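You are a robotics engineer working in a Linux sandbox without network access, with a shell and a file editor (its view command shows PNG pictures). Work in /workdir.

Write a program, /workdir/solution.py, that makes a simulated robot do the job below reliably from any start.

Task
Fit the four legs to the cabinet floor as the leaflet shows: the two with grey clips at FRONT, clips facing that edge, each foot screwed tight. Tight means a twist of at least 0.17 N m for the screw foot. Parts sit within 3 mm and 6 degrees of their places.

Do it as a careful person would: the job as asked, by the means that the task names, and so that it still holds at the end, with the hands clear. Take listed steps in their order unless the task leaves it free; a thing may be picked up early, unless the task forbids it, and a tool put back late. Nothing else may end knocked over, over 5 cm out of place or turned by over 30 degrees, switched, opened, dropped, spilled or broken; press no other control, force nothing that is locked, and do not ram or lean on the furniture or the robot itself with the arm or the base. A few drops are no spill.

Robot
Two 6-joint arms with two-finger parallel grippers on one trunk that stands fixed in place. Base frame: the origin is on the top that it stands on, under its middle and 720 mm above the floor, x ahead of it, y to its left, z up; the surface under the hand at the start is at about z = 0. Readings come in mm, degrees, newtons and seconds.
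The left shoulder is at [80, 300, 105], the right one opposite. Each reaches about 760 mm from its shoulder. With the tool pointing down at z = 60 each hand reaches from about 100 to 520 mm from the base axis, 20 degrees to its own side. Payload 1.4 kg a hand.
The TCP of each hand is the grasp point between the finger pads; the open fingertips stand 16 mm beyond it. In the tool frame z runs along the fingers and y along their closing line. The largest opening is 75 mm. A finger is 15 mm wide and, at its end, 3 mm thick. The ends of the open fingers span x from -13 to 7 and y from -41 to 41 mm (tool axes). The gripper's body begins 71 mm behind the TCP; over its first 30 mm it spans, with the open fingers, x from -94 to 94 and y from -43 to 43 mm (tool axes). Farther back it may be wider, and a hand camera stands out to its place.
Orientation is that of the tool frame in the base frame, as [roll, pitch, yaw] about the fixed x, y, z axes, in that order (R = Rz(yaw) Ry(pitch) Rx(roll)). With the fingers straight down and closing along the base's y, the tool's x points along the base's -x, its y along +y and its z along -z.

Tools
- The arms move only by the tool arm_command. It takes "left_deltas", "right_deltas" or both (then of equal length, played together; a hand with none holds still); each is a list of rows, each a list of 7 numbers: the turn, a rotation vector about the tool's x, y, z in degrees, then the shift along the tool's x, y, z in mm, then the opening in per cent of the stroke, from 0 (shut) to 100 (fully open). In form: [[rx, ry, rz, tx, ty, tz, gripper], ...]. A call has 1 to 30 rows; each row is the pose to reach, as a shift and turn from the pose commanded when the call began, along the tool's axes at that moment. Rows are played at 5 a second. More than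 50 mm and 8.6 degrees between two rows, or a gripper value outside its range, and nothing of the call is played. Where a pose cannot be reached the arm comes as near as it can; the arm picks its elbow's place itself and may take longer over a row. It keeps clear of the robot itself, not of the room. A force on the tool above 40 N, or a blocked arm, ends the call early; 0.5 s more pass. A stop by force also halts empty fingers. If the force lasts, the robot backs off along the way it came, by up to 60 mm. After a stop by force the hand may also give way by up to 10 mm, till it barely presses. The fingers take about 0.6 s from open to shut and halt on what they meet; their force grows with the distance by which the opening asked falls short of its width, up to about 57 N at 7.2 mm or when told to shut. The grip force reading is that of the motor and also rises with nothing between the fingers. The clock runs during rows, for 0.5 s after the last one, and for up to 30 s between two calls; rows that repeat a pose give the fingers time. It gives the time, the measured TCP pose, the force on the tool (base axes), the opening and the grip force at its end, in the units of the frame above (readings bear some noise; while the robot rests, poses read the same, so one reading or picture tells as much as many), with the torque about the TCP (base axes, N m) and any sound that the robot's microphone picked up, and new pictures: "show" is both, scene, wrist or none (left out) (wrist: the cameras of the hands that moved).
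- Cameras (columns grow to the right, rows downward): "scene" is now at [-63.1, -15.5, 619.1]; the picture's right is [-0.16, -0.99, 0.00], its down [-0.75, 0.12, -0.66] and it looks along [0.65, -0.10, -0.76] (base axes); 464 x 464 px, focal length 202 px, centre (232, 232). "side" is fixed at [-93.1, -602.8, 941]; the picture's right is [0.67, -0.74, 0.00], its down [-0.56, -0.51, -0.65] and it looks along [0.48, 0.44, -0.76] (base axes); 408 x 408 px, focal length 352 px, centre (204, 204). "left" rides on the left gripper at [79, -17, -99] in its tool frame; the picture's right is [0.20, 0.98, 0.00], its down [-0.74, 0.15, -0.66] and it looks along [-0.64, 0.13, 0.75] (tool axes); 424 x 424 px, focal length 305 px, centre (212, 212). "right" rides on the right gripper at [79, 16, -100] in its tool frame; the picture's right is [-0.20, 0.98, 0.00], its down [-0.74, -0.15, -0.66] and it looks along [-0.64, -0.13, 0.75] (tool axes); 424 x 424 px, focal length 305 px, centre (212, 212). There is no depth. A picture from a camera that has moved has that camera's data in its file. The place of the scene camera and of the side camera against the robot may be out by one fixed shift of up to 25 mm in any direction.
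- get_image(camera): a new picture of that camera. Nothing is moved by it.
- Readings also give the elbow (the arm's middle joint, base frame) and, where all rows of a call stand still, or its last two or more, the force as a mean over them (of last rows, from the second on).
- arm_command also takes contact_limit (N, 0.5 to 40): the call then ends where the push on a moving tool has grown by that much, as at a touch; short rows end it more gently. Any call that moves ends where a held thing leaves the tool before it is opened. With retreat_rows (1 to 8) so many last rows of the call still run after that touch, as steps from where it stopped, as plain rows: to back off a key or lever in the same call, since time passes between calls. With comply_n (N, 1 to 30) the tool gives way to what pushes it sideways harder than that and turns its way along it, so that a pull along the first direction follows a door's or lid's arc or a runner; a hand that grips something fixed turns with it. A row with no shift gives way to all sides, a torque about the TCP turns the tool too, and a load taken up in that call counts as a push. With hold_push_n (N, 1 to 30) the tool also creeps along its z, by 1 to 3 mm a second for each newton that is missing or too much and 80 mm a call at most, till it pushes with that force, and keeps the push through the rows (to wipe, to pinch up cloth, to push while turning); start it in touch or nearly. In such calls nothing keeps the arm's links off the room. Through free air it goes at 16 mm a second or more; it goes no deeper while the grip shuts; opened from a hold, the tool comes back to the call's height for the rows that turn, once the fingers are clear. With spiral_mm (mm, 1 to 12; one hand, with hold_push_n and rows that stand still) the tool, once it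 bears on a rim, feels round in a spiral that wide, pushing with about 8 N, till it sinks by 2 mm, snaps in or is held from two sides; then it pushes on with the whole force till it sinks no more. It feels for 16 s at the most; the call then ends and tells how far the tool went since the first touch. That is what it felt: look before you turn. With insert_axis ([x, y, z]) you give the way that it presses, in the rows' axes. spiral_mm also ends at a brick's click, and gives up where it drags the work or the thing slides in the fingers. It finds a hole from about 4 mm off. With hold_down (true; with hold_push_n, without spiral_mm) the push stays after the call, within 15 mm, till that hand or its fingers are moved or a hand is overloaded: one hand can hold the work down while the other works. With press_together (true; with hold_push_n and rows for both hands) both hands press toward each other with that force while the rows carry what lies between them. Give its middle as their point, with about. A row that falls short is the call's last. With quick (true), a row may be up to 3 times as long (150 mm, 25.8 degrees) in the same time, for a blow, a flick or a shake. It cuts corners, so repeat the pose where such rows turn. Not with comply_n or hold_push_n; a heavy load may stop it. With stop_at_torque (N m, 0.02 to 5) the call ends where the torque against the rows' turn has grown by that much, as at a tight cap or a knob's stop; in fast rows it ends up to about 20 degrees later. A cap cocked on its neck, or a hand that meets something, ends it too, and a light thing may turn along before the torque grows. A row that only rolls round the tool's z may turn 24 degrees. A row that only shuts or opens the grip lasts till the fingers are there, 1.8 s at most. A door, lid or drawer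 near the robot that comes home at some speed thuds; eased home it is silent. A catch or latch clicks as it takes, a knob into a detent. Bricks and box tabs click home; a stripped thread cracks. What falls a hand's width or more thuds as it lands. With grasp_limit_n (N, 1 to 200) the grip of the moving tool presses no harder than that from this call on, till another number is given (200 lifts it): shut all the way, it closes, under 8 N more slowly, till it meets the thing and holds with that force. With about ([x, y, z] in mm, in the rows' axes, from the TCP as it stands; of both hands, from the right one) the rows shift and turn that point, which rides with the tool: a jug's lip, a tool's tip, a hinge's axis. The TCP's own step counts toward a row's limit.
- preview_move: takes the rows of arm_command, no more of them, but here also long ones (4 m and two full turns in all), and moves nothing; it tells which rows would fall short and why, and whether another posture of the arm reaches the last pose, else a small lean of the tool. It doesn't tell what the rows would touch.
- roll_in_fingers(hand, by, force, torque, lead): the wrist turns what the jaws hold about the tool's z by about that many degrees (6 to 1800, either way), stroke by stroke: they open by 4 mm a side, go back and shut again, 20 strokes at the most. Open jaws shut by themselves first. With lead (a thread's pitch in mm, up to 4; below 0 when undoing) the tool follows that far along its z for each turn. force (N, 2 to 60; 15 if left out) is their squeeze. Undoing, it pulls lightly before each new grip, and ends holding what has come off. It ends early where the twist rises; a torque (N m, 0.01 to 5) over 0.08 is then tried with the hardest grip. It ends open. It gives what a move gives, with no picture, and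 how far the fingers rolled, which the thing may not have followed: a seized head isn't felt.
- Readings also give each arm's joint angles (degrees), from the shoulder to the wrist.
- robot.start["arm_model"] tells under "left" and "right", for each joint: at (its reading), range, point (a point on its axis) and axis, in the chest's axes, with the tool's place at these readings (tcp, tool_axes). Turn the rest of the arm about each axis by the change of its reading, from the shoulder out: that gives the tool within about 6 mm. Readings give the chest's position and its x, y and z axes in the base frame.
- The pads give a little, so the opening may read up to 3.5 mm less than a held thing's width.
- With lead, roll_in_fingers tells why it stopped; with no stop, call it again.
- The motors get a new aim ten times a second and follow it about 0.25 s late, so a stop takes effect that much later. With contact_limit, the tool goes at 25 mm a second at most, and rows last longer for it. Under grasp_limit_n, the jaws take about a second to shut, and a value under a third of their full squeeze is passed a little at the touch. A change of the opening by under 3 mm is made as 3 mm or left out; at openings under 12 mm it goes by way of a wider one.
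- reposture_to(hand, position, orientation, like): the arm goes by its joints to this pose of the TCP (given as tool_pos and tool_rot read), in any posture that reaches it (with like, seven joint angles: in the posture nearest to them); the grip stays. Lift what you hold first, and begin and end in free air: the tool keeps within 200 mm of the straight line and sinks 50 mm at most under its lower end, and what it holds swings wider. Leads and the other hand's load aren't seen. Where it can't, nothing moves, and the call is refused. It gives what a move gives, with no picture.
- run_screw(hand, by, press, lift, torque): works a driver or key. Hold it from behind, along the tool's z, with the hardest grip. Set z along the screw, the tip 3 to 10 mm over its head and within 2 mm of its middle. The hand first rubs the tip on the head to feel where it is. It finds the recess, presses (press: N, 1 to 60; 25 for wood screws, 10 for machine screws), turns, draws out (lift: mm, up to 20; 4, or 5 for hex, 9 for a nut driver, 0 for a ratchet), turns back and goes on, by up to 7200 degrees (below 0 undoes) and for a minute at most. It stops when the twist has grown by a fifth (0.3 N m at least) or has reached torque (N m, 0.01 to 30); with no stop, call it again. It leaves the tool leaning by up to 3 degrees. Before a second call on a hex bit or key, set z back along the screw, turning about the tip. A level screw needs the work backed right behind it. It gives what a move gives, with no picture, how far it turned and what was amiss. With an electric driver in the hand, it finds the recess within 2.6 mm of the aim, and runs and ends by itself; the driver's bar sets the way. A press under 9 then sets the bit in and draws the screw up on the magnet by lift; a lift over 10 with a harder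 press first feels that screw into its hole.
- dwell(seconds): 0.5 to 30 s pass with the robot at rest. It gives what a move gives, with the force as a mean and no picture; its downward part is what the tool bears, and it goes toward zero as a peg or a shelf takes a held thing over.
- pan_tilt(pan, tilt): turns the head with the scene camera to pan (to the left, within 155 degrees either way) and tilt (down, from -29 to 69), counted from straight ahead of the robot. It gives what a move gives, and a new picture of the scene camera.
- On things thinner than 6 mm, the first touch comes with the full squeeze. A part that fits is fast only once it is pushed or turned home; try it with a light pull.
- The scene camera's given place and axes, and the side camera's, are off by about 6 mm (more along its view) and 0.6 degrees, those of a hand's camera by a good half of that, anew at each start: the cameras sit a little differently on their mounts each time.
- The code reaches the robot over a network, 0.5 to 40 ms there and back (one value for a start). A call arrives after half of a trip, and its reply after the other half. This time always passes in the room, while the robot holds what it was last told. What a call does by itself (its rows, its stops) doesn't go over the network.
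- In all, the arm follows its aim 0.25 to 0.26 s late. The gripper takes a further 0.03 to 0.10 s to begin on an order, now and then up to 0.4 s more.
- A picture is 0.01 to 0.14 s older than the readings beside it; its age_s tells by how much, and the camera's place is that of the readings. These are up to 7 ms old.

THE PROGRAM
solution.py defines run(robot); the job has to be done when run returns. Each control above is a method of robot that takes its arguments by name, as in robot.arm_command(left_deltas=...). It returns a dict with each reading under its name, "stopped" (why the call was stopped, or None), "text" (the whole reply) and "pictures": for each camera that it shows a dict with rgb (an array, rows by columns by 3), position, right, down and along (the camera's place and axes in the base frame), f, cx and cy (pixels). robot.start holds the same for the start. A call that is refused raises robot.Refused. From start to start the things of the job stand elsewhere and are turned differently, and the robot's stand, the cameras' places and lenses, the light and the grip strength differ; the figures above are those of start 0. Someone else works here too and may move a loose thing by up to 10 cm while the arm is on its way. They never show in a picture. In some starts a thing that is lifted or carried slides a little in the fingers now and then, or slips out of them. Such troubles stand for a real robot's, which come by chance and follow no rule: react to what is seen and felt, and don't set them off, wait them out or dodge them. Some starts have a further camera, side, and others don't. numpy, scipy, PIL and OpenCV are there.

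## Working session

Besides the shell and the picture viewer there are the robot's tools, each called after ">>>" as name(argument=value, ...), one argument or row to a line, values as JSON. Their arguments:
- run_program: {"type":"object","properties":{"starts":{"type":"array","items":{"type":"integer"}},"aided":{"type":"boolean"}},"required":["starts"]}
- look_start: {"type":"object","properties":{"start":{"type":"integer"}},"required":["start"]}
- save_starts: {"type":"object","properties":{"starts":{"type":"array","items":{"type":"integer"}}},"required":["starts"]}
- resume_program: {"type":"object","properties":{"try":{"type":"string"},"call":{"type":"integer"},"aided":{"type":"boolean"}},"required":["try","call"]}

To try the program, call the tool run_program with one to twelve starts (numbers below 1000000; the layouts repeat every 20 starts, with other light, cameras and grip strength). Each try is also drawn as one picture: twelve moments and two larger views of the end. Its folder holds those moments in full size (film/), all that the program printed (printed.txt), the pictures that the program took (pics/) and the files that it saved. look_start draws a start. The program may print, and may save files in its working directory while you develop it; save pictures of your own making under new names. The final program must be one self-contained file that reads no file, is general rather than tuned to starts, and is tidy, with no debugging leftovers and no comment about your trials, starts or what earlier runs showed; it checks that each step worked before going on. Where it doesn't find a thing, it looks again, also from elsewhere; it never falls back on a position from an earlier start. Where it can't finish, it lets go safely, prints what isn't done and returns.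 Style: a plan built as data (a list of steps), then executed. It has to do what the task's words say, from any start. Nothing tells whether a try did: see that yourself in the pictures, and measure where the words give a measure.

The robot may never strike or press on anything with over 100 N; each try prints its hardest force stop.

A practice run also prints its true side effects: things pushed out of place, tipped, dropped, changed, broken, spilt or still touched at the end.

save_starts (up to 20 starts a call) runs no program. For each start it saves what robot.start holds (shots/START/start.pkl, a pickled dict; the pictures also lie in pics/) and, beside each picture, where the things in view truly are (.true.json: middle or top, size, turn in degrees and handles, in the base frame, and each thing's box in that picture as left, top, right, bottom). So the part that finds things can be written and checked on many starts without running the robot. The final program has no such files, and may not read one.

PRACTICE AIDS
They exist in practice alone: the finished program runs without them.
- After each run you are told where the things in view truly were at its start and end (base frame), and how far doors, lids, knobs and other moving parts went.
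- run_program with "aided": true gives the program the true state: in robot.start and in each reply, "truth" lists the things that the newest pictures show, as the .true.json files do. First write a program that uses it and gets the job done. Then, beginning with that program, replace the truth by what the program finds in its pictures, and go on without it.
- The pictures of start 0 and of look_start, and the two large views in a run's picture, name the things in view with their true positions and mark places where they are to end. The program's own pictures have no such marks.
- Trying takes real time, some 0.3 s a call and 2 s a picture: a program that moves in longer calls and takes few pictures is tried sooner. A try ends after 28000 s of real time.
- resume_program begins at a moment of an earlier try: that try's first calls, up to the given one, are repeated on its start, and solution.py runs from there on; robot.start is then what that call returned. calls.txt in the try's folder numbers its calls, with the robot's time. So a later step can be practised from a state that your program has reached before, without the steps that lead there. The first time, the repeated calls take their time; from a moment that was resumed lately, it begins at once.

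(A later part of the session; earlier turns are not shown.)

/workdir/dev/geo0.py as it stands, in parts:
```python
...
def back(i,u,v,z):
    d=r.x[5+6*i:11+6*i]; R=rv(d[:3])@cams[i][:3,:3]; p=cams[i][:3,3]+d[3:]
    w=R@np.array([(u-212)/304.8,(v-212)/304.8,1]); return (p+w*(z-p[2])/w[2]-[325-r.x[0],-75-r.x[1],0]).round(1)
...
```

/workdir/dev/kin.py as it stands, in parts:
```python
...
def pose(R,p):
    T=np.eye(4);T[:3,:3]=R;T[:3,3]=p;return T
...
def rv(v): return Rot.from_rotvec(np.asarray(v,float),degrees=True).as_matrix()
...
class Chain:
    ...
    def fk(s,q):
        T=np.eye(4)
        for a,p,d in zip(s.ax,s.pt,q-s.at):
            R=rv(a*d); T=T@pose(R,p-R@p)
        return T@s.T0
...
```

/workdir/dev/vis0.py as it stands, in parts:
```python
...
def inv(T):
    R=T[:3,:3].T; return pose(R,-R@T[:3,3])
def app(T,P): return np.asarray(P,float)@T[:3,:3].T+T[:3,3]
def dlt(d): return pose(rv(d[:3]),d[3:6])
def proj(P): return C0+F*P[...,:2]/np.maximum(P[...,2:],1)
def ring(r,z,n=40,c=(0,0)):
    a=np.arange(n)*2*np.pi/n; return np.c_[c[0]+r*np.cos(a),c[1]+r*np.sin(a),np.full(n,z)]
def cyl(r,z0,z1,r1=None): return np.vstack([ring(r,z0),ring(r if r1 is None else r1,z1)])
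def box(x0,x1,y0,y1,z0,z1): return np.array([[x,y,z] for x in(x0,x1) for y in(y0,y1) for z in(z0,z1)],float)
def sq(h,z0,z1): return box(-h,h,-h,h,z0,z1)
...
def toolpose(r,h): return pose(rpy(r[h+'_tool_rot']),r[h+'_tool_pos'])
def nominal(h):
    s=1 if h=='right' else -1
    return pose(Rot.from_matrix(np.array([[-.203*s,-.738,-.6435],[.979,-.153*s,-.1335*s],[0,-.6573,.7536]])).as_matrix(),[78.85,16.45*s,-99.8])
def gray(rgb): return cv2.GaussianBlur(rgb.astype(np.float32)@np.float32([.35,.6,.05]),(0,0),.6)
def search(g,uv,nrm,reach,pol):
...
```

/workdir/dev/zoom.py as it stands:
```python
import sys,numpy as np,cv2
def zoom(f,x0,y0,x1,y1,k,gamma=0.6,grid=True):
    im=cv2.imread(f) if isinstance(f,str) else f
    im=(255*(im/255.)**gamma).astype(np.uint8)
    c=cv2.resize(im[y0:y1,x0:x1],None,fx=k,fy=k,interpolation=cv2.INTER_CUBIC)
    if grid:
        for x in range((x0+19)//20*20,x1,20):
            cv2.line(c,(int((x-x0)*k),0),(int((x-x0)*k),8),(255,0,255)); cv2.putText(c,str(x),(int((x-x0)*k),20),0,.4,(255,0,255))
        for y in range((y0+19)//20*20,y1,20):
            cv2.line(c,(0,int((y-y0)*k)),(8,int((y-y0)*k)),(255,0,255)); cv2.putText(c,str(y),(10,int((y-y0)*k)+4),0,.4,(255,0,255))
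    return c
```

View /workdir/pics/m.png

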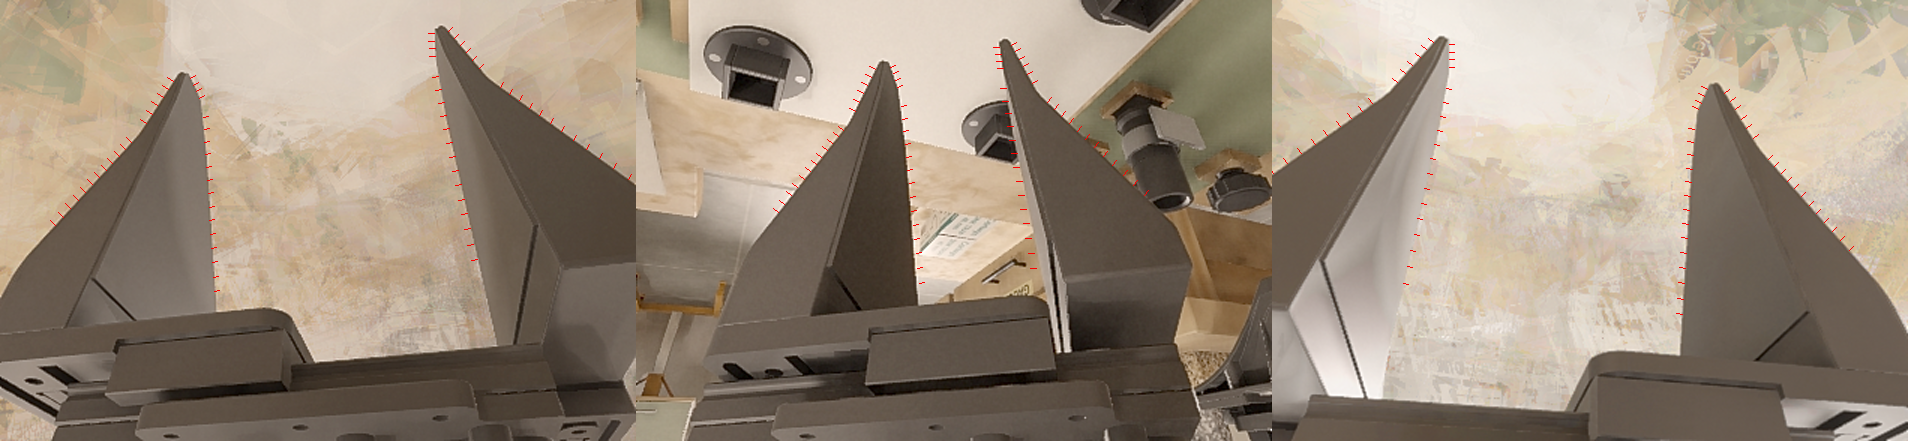

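```bash
cd /workdir/dev; cat > kit0.py <<'E'
from vis0 import *
from zoom import zoom
GEO=dict(sx=75,sy=89.5,fr=33,fz=33.5,so=17.5,si=13.5,rs=26.5,rh=3.3,zs=34.2,
 lr=16.3,br=11.5,lt=90,shr=19,sh0=19,sh1=22,cr=19,c0=36,c1=50,px0=-28,px1=-25,pw=20,pz0=29,pz1=57,cx=0,
 hr=25.3,h0=30,h1=40,pr=22,p1=42.5,bias=0,fx=0,fy=0,lx=0,ly=0)
def models(g):
    so=[];mk=[]
    for a in(-1,1):
        for b in(-1,1):
            o=np.array([a*g['sx'],b*g['sy'],0])
            so+=[(cyl(g['fr'],30,g['fz'])+o,1),(sq(g['so'],g['fz'],51)+o,1)]
            mk.append((sq(g['si'],51,51)[::2]+o,1,'hole'))
            for c,d in((1,0),(-1,0),(0,1),(0,-1)): mk.append((ring(g['rh'],g['zs'],16,(c*g['rs'],d*g['rs']))+o,-1,'low'))
    panel=(so,mk)
    o=np.array([g['lx'],g['ly'],0])
    leg=([(cyl(g['lr'],g['sh1'],g['lt'])+o,1),(cyl(g['shr'],g['sh0'],g['sh1'])+o,1),(sq(13,0,g['sh0']),None)],[(ring(g['br'],g['lt']-1)+o,1,'hole')])
    s=np.array([g['cx'],0,0])
    clip=([(p+s,k) for p,k in leg[0]]+[(cyl(g['cr'],g['c0'],g['c1'])+s,0),(box(g['px0'],g['px1'],-g['pw'],g['pw'],g['pz0'],g['pz1'])+s,0)],[(p+s,k,t) for p,k,t in leg[1]])
    o=np.array([g['fx'],g['fy'],0])
    foot=([(cyl(g['hr'],g['h0'],g['h1'])+o,1),(cyl(g['pr'],g['h1'],g['p1'])+o,1)],[])
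    return {'cabinet floor panel':panel,'plain leg':leg,'plinth clip leg':clip,'screw foot':foot}
def gripmask(Mi,w):
    m=np.zeros((424,424),np.uint8)
    for s in(-1,1):
        for part in([(-7,0,16),(6,0,16),(-7,3,16),(6,3,16),(-25,0,-12),(7,0,-12),(-25,8,-12),(7,8,-12)],[(-25,0,-12),(7,0,-12),(-25,8,-12),(7,8,-12),(-64,0,-70),(14,0,-70),(-64,32,-70),(14,32,-70)]):
            P=np.array(part,float); P[:,1]=s*(P[:,1]+w/2)
            cv2.fillConvexPoly(m,cv2.convexHull(proj(app(Mi,P)).round().astype(np.int32)),1)
    cv2.fillConvexPoly(m,cv2.convexHull(proj(app(Mi,box(-50,22,-90,90,-90,-61))).round().astype(np.int32)),1)
    return cv2.dilate(m,np.ones((9,9),np.uint8))
def hull_samples(uv,sp):
    i=cv2.convexHull(uv.astype(np.float32),returnPoints=False)[:,0]; j=np.roll(i,-1)
    d=uv[j]-uv[i]; L=np.linalg.norm(d,axis=1)+1e-9; cum=np.r_[0,np.cumsum(L)]
    s=np.arange(sp/2,cum[-1],sp); e=np.searchsorted(cum,s)-1; t=(s-cum[e])/L[e]
    n=d[e,::-1]*[1,-1]/L[e,None]; p=uv[i[e]]+d[e]*t[:,None]
    n*=np.sign(((p-uv.mean(0))*n).sum(1))[:,None]
    return i[e],j[e],t,p,n,uv[i]
def at(m,p): 
    q=np.clip(p.round().astype(int),0,423); return m[q[:,1],q[:,0]]
def samples(Ci,things,mod,gm):
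    items=[]
    for ti,(nm,T) in enumerate(things):
        for kind in(0,1):
            for si,s in enumerate(mod[nm][kind]):
                P=app(Ci@T,s[0])
                if P[:,2].min()<25: continue
                uv=proj(P)
                if uv.max(0).min()<0 or uv.min(0).max()>424: continue
                hs=hull_samples(uv,4); m=np.zeros((424,424),np.uint8)
                cv2.fillConvexPoly(m,(hs[5]*16).round().astype(np.int32),1,shift=4)
                items.append((ti,kind,si,s,hs,m,P[:,2].mean()))
    U=np.zeros((424,424),np.uint8)
    for it in items:
        if it[1]==0: U|=it[5]
    out=[]
    for ti,kind,si,s,(a,b,t,p,n,_),m,z in items:
        if s[1] is None or not len(p): continue
        ok=(p.min(1)>5)&(p.max(1)<418)&(at(gm,p)==0)
        if kind==0:
            for k in(2,5): ok&=at(U,p+k*n)==0
        else:
            for o in items:
                if o[1]==0 and (o[0]!=ti and o[6]<z or s[2]=='low' and o[0]==ti and o[2]%2==1): ok&=(at(o[5],p+2*n)==0)&(at(o[5],p-2*n)==0)
            if s[2]=='low': ok&=at(U,p+3*n)==1
        if ok.any(): out.append((ti,kind,si,a[ok],b[ok],t[ok],n[ok],s[1]))
    return out,U
PE=[];PT=[]
for s in(-1,1):
    for v in np.arange(-126,127,6): PE.append([s*120,v,30]); PT.append([0,-s,0])
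    for v in np.arange(-114,115,6): PE.append([v,s*132,30]); PT.append([s,0,0])
PE=np.array(PE,float);PT=np.array(PT,float)
def points(S,things,mod):
    return np.vstack([app(things[ti][1],mod[things[ti][0]][k][si][0][a]*(1-t[:,None])+mod[things[ti][0]][k][si][0][b]*t[:,None]) for ti,k,si,a,b,t,n,pol in S])
def observe(g,C,things,mod,gm,reach):
    Ci=inv(C); S,U=samples(Ci,things,mod,gm)
    if reach>5: S=[s for s in S if s[1]==0 and s[7]==1]
    W=points(S,things,mod); n=np.vstack([s[6] for s in S]); pol=np.concatenate([np.full(len(s[3]),s[7]) for s in S])
    E=app(things[0][1],PE); P=app(Ci,E); uv=proj(P); t=proj(app(Ci,E+PT))-uv; t/=np.linalg.norm(t,axis=1)[:,None]+1e-9; ne=t[:,::-1]*[1,-1]
    ok=(P[:,2]>30)&(uv.min(1)>5)&(uv.max(1)<418)&(at(gm,uv)==0)&(at(cv2.dilate(U,np.ones((9,9),np.uint8)),uv)==0)
    ne*=np.sign(((uv-proj(app(Ci,E*.97+.03*(things[0][1][:3,3]+[0,0,30]))))*ne).sum(1))[:,None]
    E=E[ok]; W=np.vstack([W,E]); n=np.vstack([n,ne[ok]]); pol=np.r_[pol,-np.ones(ok.sum())]
    uv=proj(app(Ci,W)); off,st=search(g,uv,n,reach,pol)
    return S,E,W,n,uv+n*off[:,None],np.clip(st/15,0,1)*(st>4),pol
def coarse(rgb,C,things,mod,gm):
    g=gray(rgb); dark=np.clip((np.percentile(g,85)*.55-g)/25,-1,1)*(gm==0)
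    best=(-1e9,)
    for roll in(-4,-2,0,2,4):
        C2=C@dlt(np.r_[0,0,roll,0,0,0]); S,U=samples(inv(C2),things,mod,gm)
        t=U.astype(np.float32); t=cv2.GaussianBlur(t,(0,0),2)-cv2.GaussianBlur(t,(0,0),10)
        sc=cv2.matchTemplate(np.pad(dark,50).astype(np.float32),t,cv2.TM_CCORR); _,v,_,(x,y)=cv2.minMaxLoc(sc)
        if v>best[0]: best=(v,C2@dlt(np.r_[np.degrees((y-50)/F)*.85,-np.degrees((x-50)/F)*.85,0,0,0,0]))
    return best[1]
def fit(rgb,C,things,mod,gm,reaches=(14,10,7,4,3)):
    g=gray(rgb); C1=C
    for reach in reaches:
        S,E,W,n,q,w,pol=observe(g,C,things,mod,gm,reach)
        r=least_squares(lambda d:np.r_[((proj(app(inv(C@dlt(d)),W))-q)*n).sum(1)*w,d/[3,3,3,5,5,5]*.5],np.zeros(6),loss='cauchy',f_scale=reach/5,max_nfev=15)
        C=C@dlt(r.x)
    return C,np.median(abs(r.fun[:-6][w>.5])),np.mean((abs(r.fun[:-6])<1)&(w>.3)),len(w)
def truth_things(tr):
    T=[(t['name'],pose(np.eye(3),[*t['centre'][:2],0 if 'panel' in t['name'] else 12])) for t in tr if t['name'] in('cabinet floor panel','plain leg','plinth clip leg','screw foot')]
    return sorted(T,key=lambda t:t[0])
def overlay(rgb,C,things,mod,gm,k=1.5):
    im=zoom(rgb[:,:,::-1].copy(),0,0,424,424,k,.7,False)
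    S,E,W,n,q,w,pol=observe(gray(rgb),C,things,mod,gm,3); uv=proj(app(inv(C),W))
    for p,a,ww in zip(uv,q,w): cv2.circle(im,tuple(((p+.5)*k*16-8).astype(int)),12,(0,255,0) if ww>.3 and np.linalg.norm(p-a)<1 else (0,0,255),-1,cv2.LINE_AA,4)
    return im
MOUNT={(0,'right'):[-0.14,0.62,0.58,0.43,2.04,0.37],(0,'left'):[0.1,-0.55,-0.17,0.37,-0.53,-0.18],(1,'right'):[-0.16,0.52,0.68,0.94,1.06,-5.97],(1,'left'):[0.12,-0.64,-0.3,4.3,-1.38,6.91],(3,'right'):[0.01,0.82,0.42,-0.05,0.9,-2.71],(3,'left'):[0.33,-0.47,-0.58,2.08,-1.16,3.77],(10,'right'):[0.34,0.29,0.29,-2.53,0.71,0.83],(10,'left'):[0.21,-0.93,-0.35,-0.53,-0.7,7.19]}
if __name__=='__main__':
    mod=models(GEO); out=[]; ims=[]
    for s in(0,1,3,10):
        rec=pickle.load(open(f'../runs/003_start{s}/rec.pkl','rb')); things=truth_things(rec[0]['truth'])
        for h in('right','left'):
            M=nominal(h)@dlt(np.array(MOUNT[s,h])); q=[]
            for i,r in enumerate(rec[1:-1],1):
                if h not in r['pictures']: continue
                rgb=r['pictures'][h]['rgb']; gm=gripmask(inv(M),r[h+'_width']); C=toolpose(r,h)@M
                C2,med,fr,n=fit(rgb,coarse(rgb,C,things,mod,gm),things,mod,gm)
                out.append(dict(s=s,h=h,i=i,C=C2,M=M,fr=fr)); q.append(f'{fr:.2f}')
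                if s==3 and i in(3,6,22): ims.append(overlay(rgb,C2,things,mod,gm))
            print(s,h,*q)
    pickle.dump(out,open('poses.pkl','wb')); cv2.imwrite('../pics/m.png',np.hstack(ims))
E
time python3 kit0.py
```

```text
0 right 0.80 0.79 0.81 0.82 0.90 0.84 0.78 0.76 0.88 0.87 0.76 0.85 0.90 0.87 0.80 0.71
0 left 0.75 0.77 0.81 0.81 0.78 0.81 0.62 0.69 0.82 0.83 0.80 0.73 0.77 0.74 0.69 0.80
1 right 0.79 0.72 0.80 0.78 0.74 0.77 0.75 0.78 0.76 0.80 0.71 0.78 0.72 0.75 0.81 0.82
1 left 0.70 0.74 0.73 0.84 0.67 0.73 0.86 0.74 0.69 0.84 0.78 0.69 0.85 0.70 0.75 0.81
3 right 0.73 0.81 0.73 0.72 0.84 0.93 0.82 0.87 0.86 0.89 0.80 0.87 0.81 0.90 0.94 0.82
3 left 0.69 0.73 0.79 0.79 0.76 0.75 0.80 0.66 0.73 0.81 0.68 0.75 0.75 0.75 0.68 0.68
10 right 0.68 0.72 0.75 0.83 0.85 0.75 0.77 0.59 0.83 0.81 0.78 0.87 0.72 0.83 0.63 0.75
10 left 0.87 0.85 0.75 0.80 0.88 0.74 0.69 0.80 0.70 0.86 0.76 0.65 0.80 0.77 0.79 0.80
real	0m29.626s
user	0m28.766s
sys	0m0.787s
```

View /workdir/pics/m.png

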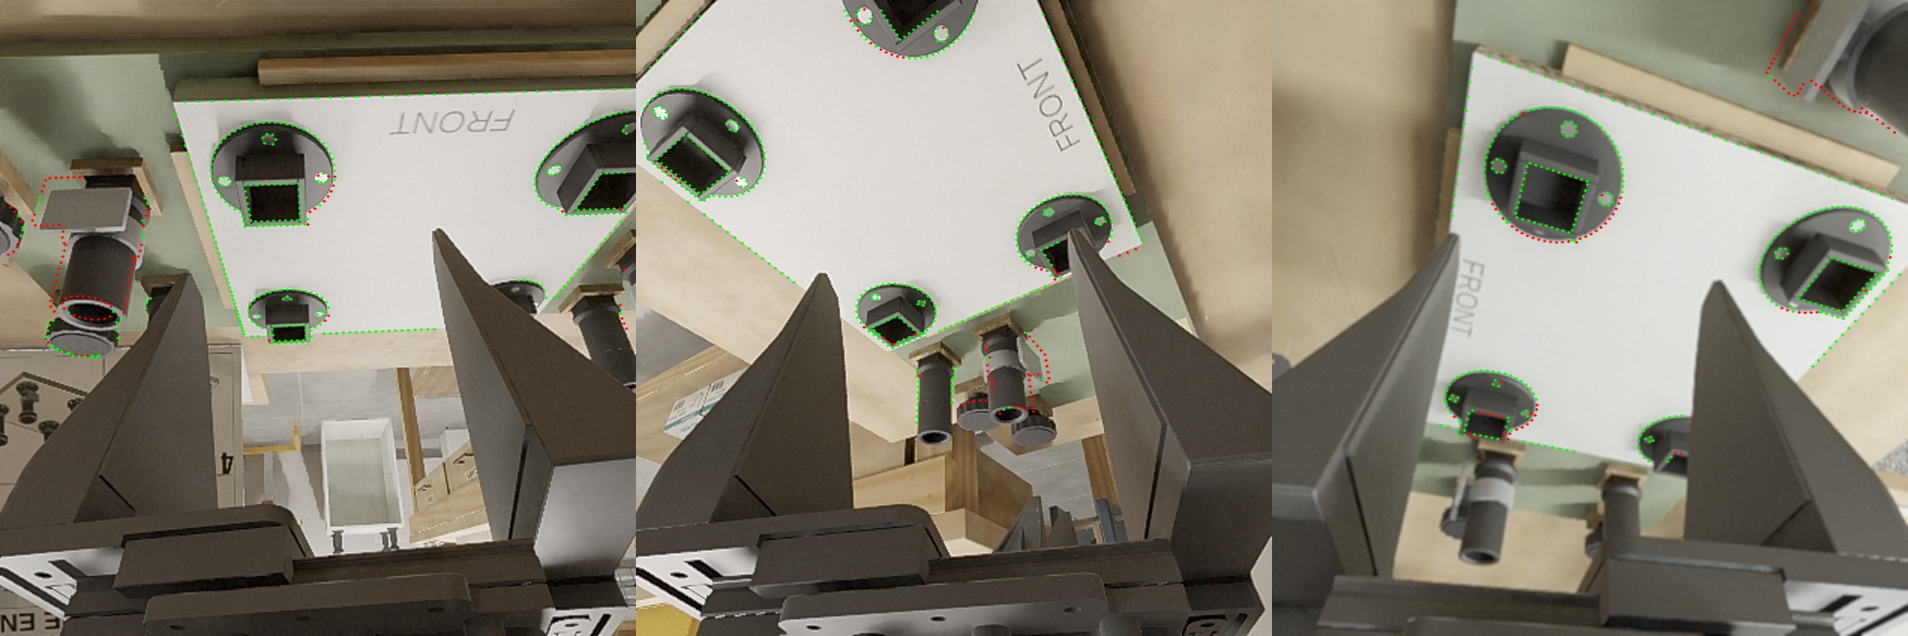

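```bash
cd /workdir/dev; cat > kit1.py <<'E'
from kit0 import *
P=pickle.load(open('poses.pkl','rb'))
recs={s:pickle.load(open(f'../runs/003_start{s}/rec.pkl','rb')) for s in(0,1,3,10)}
allth={s:truth_things(list({(t['name'],tuple(t['centre'])):t for r in recs[s] for t in r.get('truth',[])}.values())) for s in recs}
g=dict(GEO); g.update(cx=4.5,fr=32.5); keys=list(g)
for it,reach in enumerate((5,5,4,3,3,2,2)):
    mod=models(g); mods=[models({**g,k:g[k]+.05}) for k in keys]
    H=np.eye(len(keys))*.2; B=np.zeros(len(keys)); back=[]; med=[]
    for p in P:
        r=recs[p['s']][p['i']]; h=p['h']; th=allth[p['s']]; rgb=r['pictures'][h]['rgb']
        S,E,W,n,q,w,pol=observe(gray(rgb),p['C'],th,mod,gripmask(inv(p['M']),r[h+'_width']),reach)
        f=lambda C,W:((proj(app(inv(C),W))-q)*n).sum(1)
        r0=f(p['C'],W); Jc=np.array([(f(p['C']@dlt(np.eye(6)[k]*.01),W)-r0)/.01 for k in range(6)]).T
        Jg=np.array([(f(p['C'],np.vstack([points(S,th,m),E]))-r0)/.05 for m in mods]).T
        Jg[:,keys.index('bias')]=pol; r0=r0+g['bias']*pol
        ww=w/np.sqrt(1+(r0/(reach/4))**2); Jc*=ww[:,None]; Jg*=ww[:,None]; rr=r0*ww
        A=np.linalg.inv(Jc.T@Jc+np.eye(6)*.01); K=Jg.T@Jc@A
        H+=Jg.T@Jg-K@Jc.T@Jg; B+=Jg.T@rr-K@Jc.T@rr; back.append((A,Jc,Jg,rr)); med.append(np.median(abs(r0[w>.5])))
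        p['cov']=A
    d=-np.linalg.solve(H,B)
    for k,v in zip(keys,d): g[k]+=v
    for p,(A,Jc,Jg,rr) in zip(P,back): p['C']=p['C']@dlt(-A@Jc.T@(rr+Jg@d))
    print(reach,np.mean(med))
print({k:round(float(v),2) for k,v in g.items()})
pickle.dump(P,open('poses1.pkl','wb')); pickle.dump(g,open('geo1.pkl','wb'))
E
time python3 kit1.py
cat > cal0.py <<'E'
from kit0 import *
P=pickle.load(open('poses1.pkl','rb'))
np.set_printoptions(suppress=True,linewidth=200,precision=2)
for s in(0,1,3,10):
  rec=pickle.load(open(f'../runs/003_start{s}/rec.pkl','rb'))
  for h in('right','left'):
    L=[p for p in P if p['s']==s and p['h']==h]; ch=Chain(rec[0],h)
    Q=[np.array(rec[p['i']][h+'_joint angles'])[ch.keep] for p in L]; Tm=[toolpose(rec[p['i']],h) for p in L]; Tt=[p['C']@inv(p['M']) for p in L]
    def err(A,B): return np.r_[Rot.from_matrix(A[:3,:3]@B[:3,:3].T).as_rotvec(degrees=True),A[:3,3]-B[:3,3]]
    E=np.array([err(a,b) for a,b in zip(Tt,Tm)])
    print(s,h,'mean',E.mean(0),'sd',E.std(0),'fk',np.array([err(ch.fk(q),b) for q,b in zip(Q,Tm)]).std(0))
    def res(x): return np.array([err(a@dlt(x[6:]),ch.fk(q+x[:6])@inv(ch.fk(q))@b) for a,b,q in zip(Tt,Tm,Q)])
    r=least_squares(lambda x:np.r_[(res(x)*[3,3,3,1,1,1]).ravel(),x[:6]/3,x[6:]/[.3,.3,.3,1,1,1]],np.zeros(12))
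    print('     offs',r.x[:6],'mount',r.x[6:],'resid',res(r.x).std(0))
E
python3 cal0.py
```

```text
5 0.43276286808636777
5 0.2559868541018303
4 0.2427854657399358
3 0.2267616518628806
3 0.2169885850645612
2 0.20806749215914885
2 0.20150721494693968
{'sx': 75.1, 'sy': 90.01, 'fr': 32.83, 'fz': 32.32, 'so': 17.06, 'si': 13.46, 'rs': 26.01, 'rh': 3.38, 'zs': 33.94, 'lr': 15.76, 'br': 11.25, 'lt': 90.61, 'shr': 18.82, 'sh0': 19.2, 'sh1': 22.63, 'cr': 18.6, 'c0': 36.72, 'c1': 51.86, 'px0': -27.96, 'px1': -24.12, 'pw': 19.64, 'pz0': 32.09, 'pz1': 57.46, 'cx': 4.97, 'hr': 25.6, 'h0': 29.37, 'h1': 40.83, 'pr': 25.71, 'p1': 38.81, 'bias': -0.0, 'fx': -0.15, 'fy': 0.01, 'lx': -0.17, 'ly': -0.0}
0 right mean [-0.29 -2.36  0.96 -3.67  5.27  1.4 ] sd [0.27 0.6  0.22 1.12 1.61 1.16] fk [0.06 0.06 0.04 0.2  0.16 0.23]
     offs [ 1.83 -1.28  1.1  -1.62  1.21  0.55] mount [-0.84 -0.02  0.02 -0.86 -0.32  0.77] resid [0.21 0.29 0.15 1.13 1.6  1.85]
0 left mean [-1.19  0.63  0.1  -4.62 -1.66  0.91] sd [0.34 0.61 0.18 1.12 0.53 0.81] fk [0.04 0.03 0.07 0.2  0.25 0.21]
     offs [-0.18 -0.91  1.15 -1.03 -1.74  0.05] mount [ 0.65  0.05 -0.02 -1.05  0.31  0.76] resid [0.12 0.18 0.11 0.72 0.62 0.7 ]
1 right mean [-1.96  1.36  3.08  0.88 -3.53 -0.43] sd [0.9  0.54 0.23 0.96 2.63 1.2 ] fk [0.04 0.06 0.04 0.18 0.2  0.2 ]
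     offs [-0.01  1.36 -1.06  1.7   0.6  -3.2 ] mount [-0.61 -0.02  0.04  1.78 -0.09 -0.04] resid [0.18 0.13 0.12 0.58 1.31 1.78]
1 left mean [-0.77 -1.    4.66 -6.71 -2.42  0.48] sd [0.52 0.36 0.12 1.08 1.87 0.7 ] fk [0.04 0.05 0.04 0.21 0.15 0.21]
     offs [ 0.9  -1.42  1.73 -1.51  0.87  5.32] mount [ 0.78 -0.07  0.03 -1.48  0.26 -0.08] resid [0.07 0.1  0.12 0.69 0.84 0.79]
3 right mean [-1.74 -0.83 -0.34  0.15 -1.67  0.58] sd [0.18 0.33 0.23 1.   0.7  0.83] fk [0.05 0.02 0.05 0.21 0.2  0.18]
     offs [ 0.49  0.1  -0.05  0.27  1.51  0.52] mount [-0.68 -0.1   0.01  0.05 -0.29  0.71] resid [0.14 0.11 0.13 0.54 0.68 0.66]
3 left mean [-0.16  0.67  1.37 -3.75  1.39 -1.04] sd [0.28 0.27 0.2  0.89 0.94 0.87] fk [0.04 0.06 0.05 0.14 0.15 0.28]
     offs [-0.27 -0.35  0.74 -0.08 -0.96  1.15] mount [ 0.62  0.08  0.01 -1.22 -0.06  0.58] resid [0.1  0.12 0.16 0.68 0.43 0.77]
10 right mean [ 0.7   2.06  2.12 -1.2  -3.47  0.86] sd [0.98 0.88 0.19 1.05 2.64 1.35] fk [0.06 0.04 0.04 0.21 0.2  0.16]
     offs [-1.43  0.82 -0.91  1.84 -2.42 -3.51] mount [-0.55  0.16  0.02  0.18  0.28  0.23] resid [0.13 0.11 0.12 0.71 1.32 0.75]
10 left mean [ 5.82 -1.69 -3.19  6.58 10.18 -3.76] sd [0.46 0.52 0.47 1.91 1.61 1.51] fk [0.04 0.04 0.07 0.2  0.17 0.17]
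     offs [ 0.5   1.46 -0.6   2.1   4.15 -3.46] mount [ 0.57 -0.24 -0.02  2.04 -0.21  1.21] resid [0.21 0.21 0.13 0.89 1.41 2.16]
real	0m26.497s
user	0m50.657s
sys	0m1.357s
```

```bash
cd /workdir/dev; cat > cal1.py <<'E'
from kit0 import *
P=pickle.load(open('poses1.pkl','rb'))
np.set_printoptions(suppress=True,linewidth=220,precision=2)
def err(A,B): return np.r_[Rot.from_matrix(A[:3,:3]@B[:3,:3].T).as_rotvec(degrees=True),A[:3,3]-B[:3,3]]
def frames(ch,q):
    T=np.eye(4);A=[];Pn=[]
    for a,p,d in zip(ch.ax,ch.pt,q-ch.at):
        A.append(T[:3,:3]@a);Pn.append(app(T,p)); R=rv(a*d); T=T@pose(R,p-R@p)
    return np.array(A),np.array(Pn),T@ch.T0
sets=[]
for s in(0,1,3,10):
  rec=pickle.load(open(f'../runs/003_start{s}/rec.pkl','rb'))
  for h in('right','left'):
    L=[p for p in P if p['s']==s and p['h']==h]; ch=Chain(rec[0],h); rows=[]
    for p in L:
        q=np.array(rec[p['i']][h+'_joint angles'])[ch.keep]; qp=np.array(rec[p['i']-1][h+'_joint angles'])[ch.keep]
        Tm=toolpose(rec[p['i']],h); Tt=p['C']@inv(p['M']); A,Pn,T=frames(ch,q); c=T[:3,3]; R=T[:3,:3]
        J=np.array([np.r_[a,np.radians(1)*np.cross(a,c-pp)] for a,pp in zip(A,Pn)]).T
        ms=[(1.2,(Pn[1]+Pn[2])/2,2),(1.0,(Pn[2]+Pn[3])/2,3),(.45,Pn[4],4),(.4,Pn[5],5),(.7,app(T,[-40,0,-80]),6)]
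        tau=np.array([sum(np.cross(x-Pn[i],[0,0,-m*9.8e-3])@A[i] for m,x,k in ms if k>i) for i in range(6)])
        B={'off':(J,3),'mount':(np.block([[R,np.zeros((3,3))],[np.zeros((3,3)),R]])*[.7,.3,.3,1.5,1,1],1),
           'base':(np.vstack([np.zeros((3,3)),np.eye(3)]),3),'flex':(J*(tau),.3),'back':(J*np.sign(q-qp),.2),'gback':(J*np.tanh(tau/.1),.2),'scale':(J*(q-ch.at)/57,.5),
           'len':(np.vstack([np.zeros((3,2)),np.array([(Pn[2]-Pn[1])/264,(Pn[3]-Pn[2])/252]).T]),2),
           'tilt':(np.array([np.r_[a,np.radians(1)*np.cross(a,c-Pn[0])] for a in np.eye(3)[:2]]).T,.5),
           'side':(np.array([np.r_[a,np.radians(1)*np.cross(a,c-Pn[k])] for k in(1,2,3) for a in [np.cross(A[1],[0,0,1]),[0,0,1]]]).T,.3)}
        rows.append((B,err(Tt,Tm)))
    sets.append((s,h,rows))
w=np.array([8,8,8,2,2,2])
for use in(['off','mount'],['off','mount','base'],['off','mount','base','flex'],['off','mount','base','back'],['off','mount','base','gback'],['off','mount','base','scale'],['off','mount','base','len'],['off','mount','base','tilt'],['off','mount','base','side'],['off','mount','base','flex','back','scale','len','tilt','side']):
    out=[];xs=[]
    for s,h,rows in sets:
        X=[np.hstack([B[k][0]*B[k][1] for k in use]) for B,e in rows]; Y=[e for B,e in rows]
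        for i in range(len(X)):
            A=np.vstack([x*w[:,None] for j,x in enumerate(X) if j!=i]); y=np.concatenate([e*w for j,e in enumerate(Y) if j!=i])
            x=np.linalg.solve(A.T@A+np.eye(A.shape[1]),A.T@y); out.append(Y[i]-X[i]@x)
        xs.append(x*np.concatenate([np.full(rows[0][0][k][0].shape[1],rows[0][0][k][1]) for k in use]))
    print(use,np.std(out,0))
    if use[-1] in('base','flex','len'): print(np.array(xs)[:,12:])
print(np.mean([np.sqrt(np.diag(p['cov']))*.3 for p in P],0))
E
python3 cal1.py
```

```text
['off', 'mount'] [0.16 0.18 0.15 0.97 1.31 1.47]
['off', 'mount', 'base'] [0.14 0.15 0.15 0.67 0.59 0.74]
[[-10.82   2.01  -2.62]
 [ -3.22   3.21  -1.7 ]
 [  8.78   3.86  -5.77]
 [ -6.3    0.77  -1.23]
 [  1.5    2.73  -2.6 ]
 [ -0.19   0.48  -2.87]
 [  6.65  -1.01  -0.37]
 [  9.3   -6.04  -1.42]]
['off', 'mount', 'base', 'flex'] [0.13 0.13 0.15 0.63 0.59 0.75]
[[-10.69   2.27  -0.12   0.     0.02   0.05   0.33   0.41  -0.  ]
 [ -2.92   2.39  -0.42   0.     0.04  -0.05   0.36   0.72  -0.  ]
 [  8.14   3.63  -2.95   0.    -0.01   0.21   0.52   0.3   -0.  ]
 [ -6.23   0.79  -1.05   0.    -0.01  -0.11   0.12   0.07  -0.  ]
 [  1.28   2.89  -0.35   0.     0.01   0.02   0.37   0.26   0.  ]
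 [  0.16   0.01  -2.21   0.     0.03  -0.01   0.26   0.47  -0.  ]
 [  6.97  -1.01  -0.46   0.     0.05   0.28   0.33   0.51   0.  ]
 [  9.5   -5.52  -0.04   0.    -0.04  -0.41   0.65   0.5   -0.  ]]
['off', 'mount', 'base', 'back'] [0.15 0.15 0.14 0.69 0.52 0.79]
['off', 'mount', 'base', 'gback'] [0.15 0.14 0.15 0.65 0.59 0.75]
['off', 'mount', 'base', 'scale'] [0.14 0.14 0.15 0.66 0.58 0.75]
['off', 'mount', 'base', 'len'] [0.14 0.15 0.15 0.66 0.61 0.74]
[[-10.75   2.14  -1.96   0.68  -0.47]
 [ -3.37   3.24  -2.34   0.51   0.03]
 [  7.84   3.63  -3.88   2.58   0.88]
 [ -6.17   0.56  -0.85  -0.19  -0.31]
 [  1.35   2.69  -2.81   0.47   0.14]
 [  0.17   0.21  -2.77   0.4   -0.76]
 [  6.91  -1.09  -0.89   1.19  -0.79]
 [  7.43  -3.91  -3.71   1.75   3.1 ]]
['off', 'mount', 'base', 'tilt'] [0.11 0.13 0.13 0.56 0.55 0.31]
['off', 'mount', 'base', 'side'] [0.14 0.16 0.14 0.61 0.57 0.75]
['off', 'mount', 'base', 'flex', 'back', 'scale', 'len', 'tilt', 'side'] [0.1  0.1  0.12 0.53 0.47 0.32]
[0.03 0.02 0.02 0.12 0.13 0.06]
```

```bash
cd /workdir/dev; cat > fing2.py <<'E'
from vis0 import *
np.set_printoptions(suppress=True,linewidth=200,precision=2)
G0=np.array([[-42.83,0,-38],[-6.96,0,15.22],[5.68,0,15.57],[5.68,2.8,15.57],[6,7.3,-11.7],[6.5,20.4,-42]])
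SEG=[(0,1,1,.1,.93,14),(1,2,1,.2,.8,4),(3,4,1,.15,.85,6),(4,5,1,.1,.9,12)]
I=np.concatenate([[s[0]]*s[5] for s in SEG]);J=np.concatenate([[s[1]]*s[5] for s in SEG]);Tt=np.concatenate([np.linspace(*s[3:]) for s in SEG])
def pts(G,w):
    A=G[I]+(G[J]-G[I])*Tt[:,None]+[0,w/2,0]; T=G[J]-G[I]
    return np.vstack([A,A*[1,-1,1]]),np.vstack([T,-T*[1,-1,1]])
data=[];cams=[]
for s in range(20):
    rec=pickle.load(open(f'../runs/003_start{s}/rec.pkl','rb')) if s in(0,1,3,10) else [pickle.load(open(f'../shots/{s}/start.pkl','rb'))]
    for h in('right','left'):
        L=[r for r in rec if h in r['pictures']]
        for r in L[:6]+[r for r in L if r[h+'_width']<73]: data.append((len(cams),h,r[h+'_width'],gray(r['pictures'][h]['rgb'])))
        cams.append((s,h))
free=[(0,0),(0,1),(1,0),(1,1),(1,2),(2,0),(2,1),(2,2),(3,1),(4,0),(4,1),(4,2),(5,0),(5,1)]
def geo(x):
    G=G0.copy()
    for k,(i,j) in enumerate(free): G[i,j]+=x[k]
    G[3,[0,2]]=G[2,[0,2]]; return G
def pr(xg,xc,h,w):
    Ti=inv(nominal(h)@dlt(xc)); A,T=pts(geo(xg),w); uv=proj(app(Ti,A)); t=proj(app(Ti,A+T*.01))-uv; t/=np.linalg.norm(t,axis=1)[:,None]
    return uv,t[:,::-1]*[-1,1]
xg=np.zeros(len(free)); xc=np.zeros((len(cams),6)); sc=np.array([.25,.25,.25,2,2,4]); ng=len(free)
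for reach in(22,18,14,10,8,5,3,3,3):
    H=np.diag(np.r_[np.ones(ng)/9,np.tile(1/sc**2,len(cams))]); B=H@np.r_[xg,xc.ravel()]; med=[]
    for c,h,w,g in data:
        uv,n=pr(xg,xc[c],h,w); off,st=search(g,uv,n,reach,np.ones(len(uv))); ww=np.clip(st/15,0,1)*(st>5)*(uv.min(1)>3)*(uv.max(1)<420)/np.sqrt(1+(off/(reach/4))**2)/.4
        Jm=np.array([((pr(xg+e[:ng]*.01,xc[c]+e[ng:]*.01,h,w)[0]-uv)*n).sum(1)/.01 for e in np.eye(ng+6)]).T*ww[:,None]
        if reach>10: Jm[:,:ng]=0
        ix=np.r_[:ng,ng+6*c:ng+6*c+6]; H[np.ix_(ix,ix)]+=Jm.T@Jm; B[ix]-=Jm.T@(off*ww); med.append(np.median(abs(off[st>5])))
    d=-np.linalg.solve(H,B); xg+=d[:ng]; xc+=d[ng:].reshape(-1,6)
print(np.mean(med),np.max(med)); print(geo(xg).round(2).tolist()); print(xc[::2].mean(0),xc[1::2].mean(0),xc.std(0),abs(xc).max(0))
for c,(s,h) in enumerate(cams):
    if s in(0,1,3,10): print(s,h,xc[c])
E
time python3 fing2.py
```

```text
1.092375240952908 2.2697400923174094
[[-38.86, -2.5, -38.0], [-13.59, -0.01, 20.24], [-1.42, 1.92, 24.96], [-1.42, 2.54, 24.96], [7.85, 1.38, -13.89], [17.21, 6.12, -42.0]]
[-0.1   0.12 -0.11  2.18  1.97 -2.5 ] [ 0.08  0.05 -0.09 -0.49 -2.17  0.45] [ 0.46  0.37  0.52  3.06  5.13 12.52] [ 1.85  1.01  1.55  8.79 16.89 30.19]
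0 right [ 0.54 -0.69  0.2   3.83  0.5   1.49]
0 left [ 0.35  0.84 -0.87 -4.49  3.43 -3.99]
1 right [ 0.42 -0.04  0.01 -0.61  0.01 10.7 ]
1 left [-1.85  0.82  1.46  0.77 -7.15  6.29]
3 right [ 0.2  -0.4  -1.15  1.09  5.51 -4.52]
3 left [ 0.71 -0.4  -1.55  0.94  7.3  -7.68]
10 right [-1.14  1.01 -1.24 -1.31 -0.35  1.39]
10 left [ 1.17  0.55 -0.03 -1.61 -0.04 -0.56]
real	0m5.623s
user	0m5.600s
sys	0m0.132s
```

```bash
cd /workdir/dev; sed -i 's/return uv,t\[:,::-1\]\*\[-1,1\]/return uv,t[:,::-1]*[1,-1]/' fing2.py; time python3 fing2.py
```

```text
0.1088403711867209 0.20334861657568812
[[-51.6, 2.33, -38.0], [-6.13, -0.24, 13.37], [6.85, 0.47, 15.89], [6.85, 2.52, 15.89], [7.06, 7.44, -12.59], [7.22, 19.64, -42.0]]
[ 0.    0.1   0.03  0.02  0.18 -0.95] [ 0.01  0.    0.03  0.09 -0.18  0.34] [0.18 0.18 0.18 2.15 1.75 3.9 ] [0.42 0.48 0.39 4.47 4.83 7.45]
0 right [-0.15  0.27  0.05  1.29  1.77 -1.13]
0 left [ 0.01 -0.15  0.3  -0.63 -0.93 -1.75]
1 right [-0.11  0.23  0.1   1.68  0.86 -7.45]
1 left [ 0.07 -0.23  0.21  3.39 -1.68  5.24]
3 right [-0.01  0.37 -0.07  1.06  0.66 -4.43]
3 left [ 0.32 -0.02 -0.12  1.03 -1.44  2.22]
10 right [ 0.28 -0.14 -0.19 -1.49  0.39 -0.83]
10 left [ 0.21 -0.48  0.13 -1.57 -0.95  5.69]
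real	0m4.811s
user	0m4.869s
sys	0m0.124s
```

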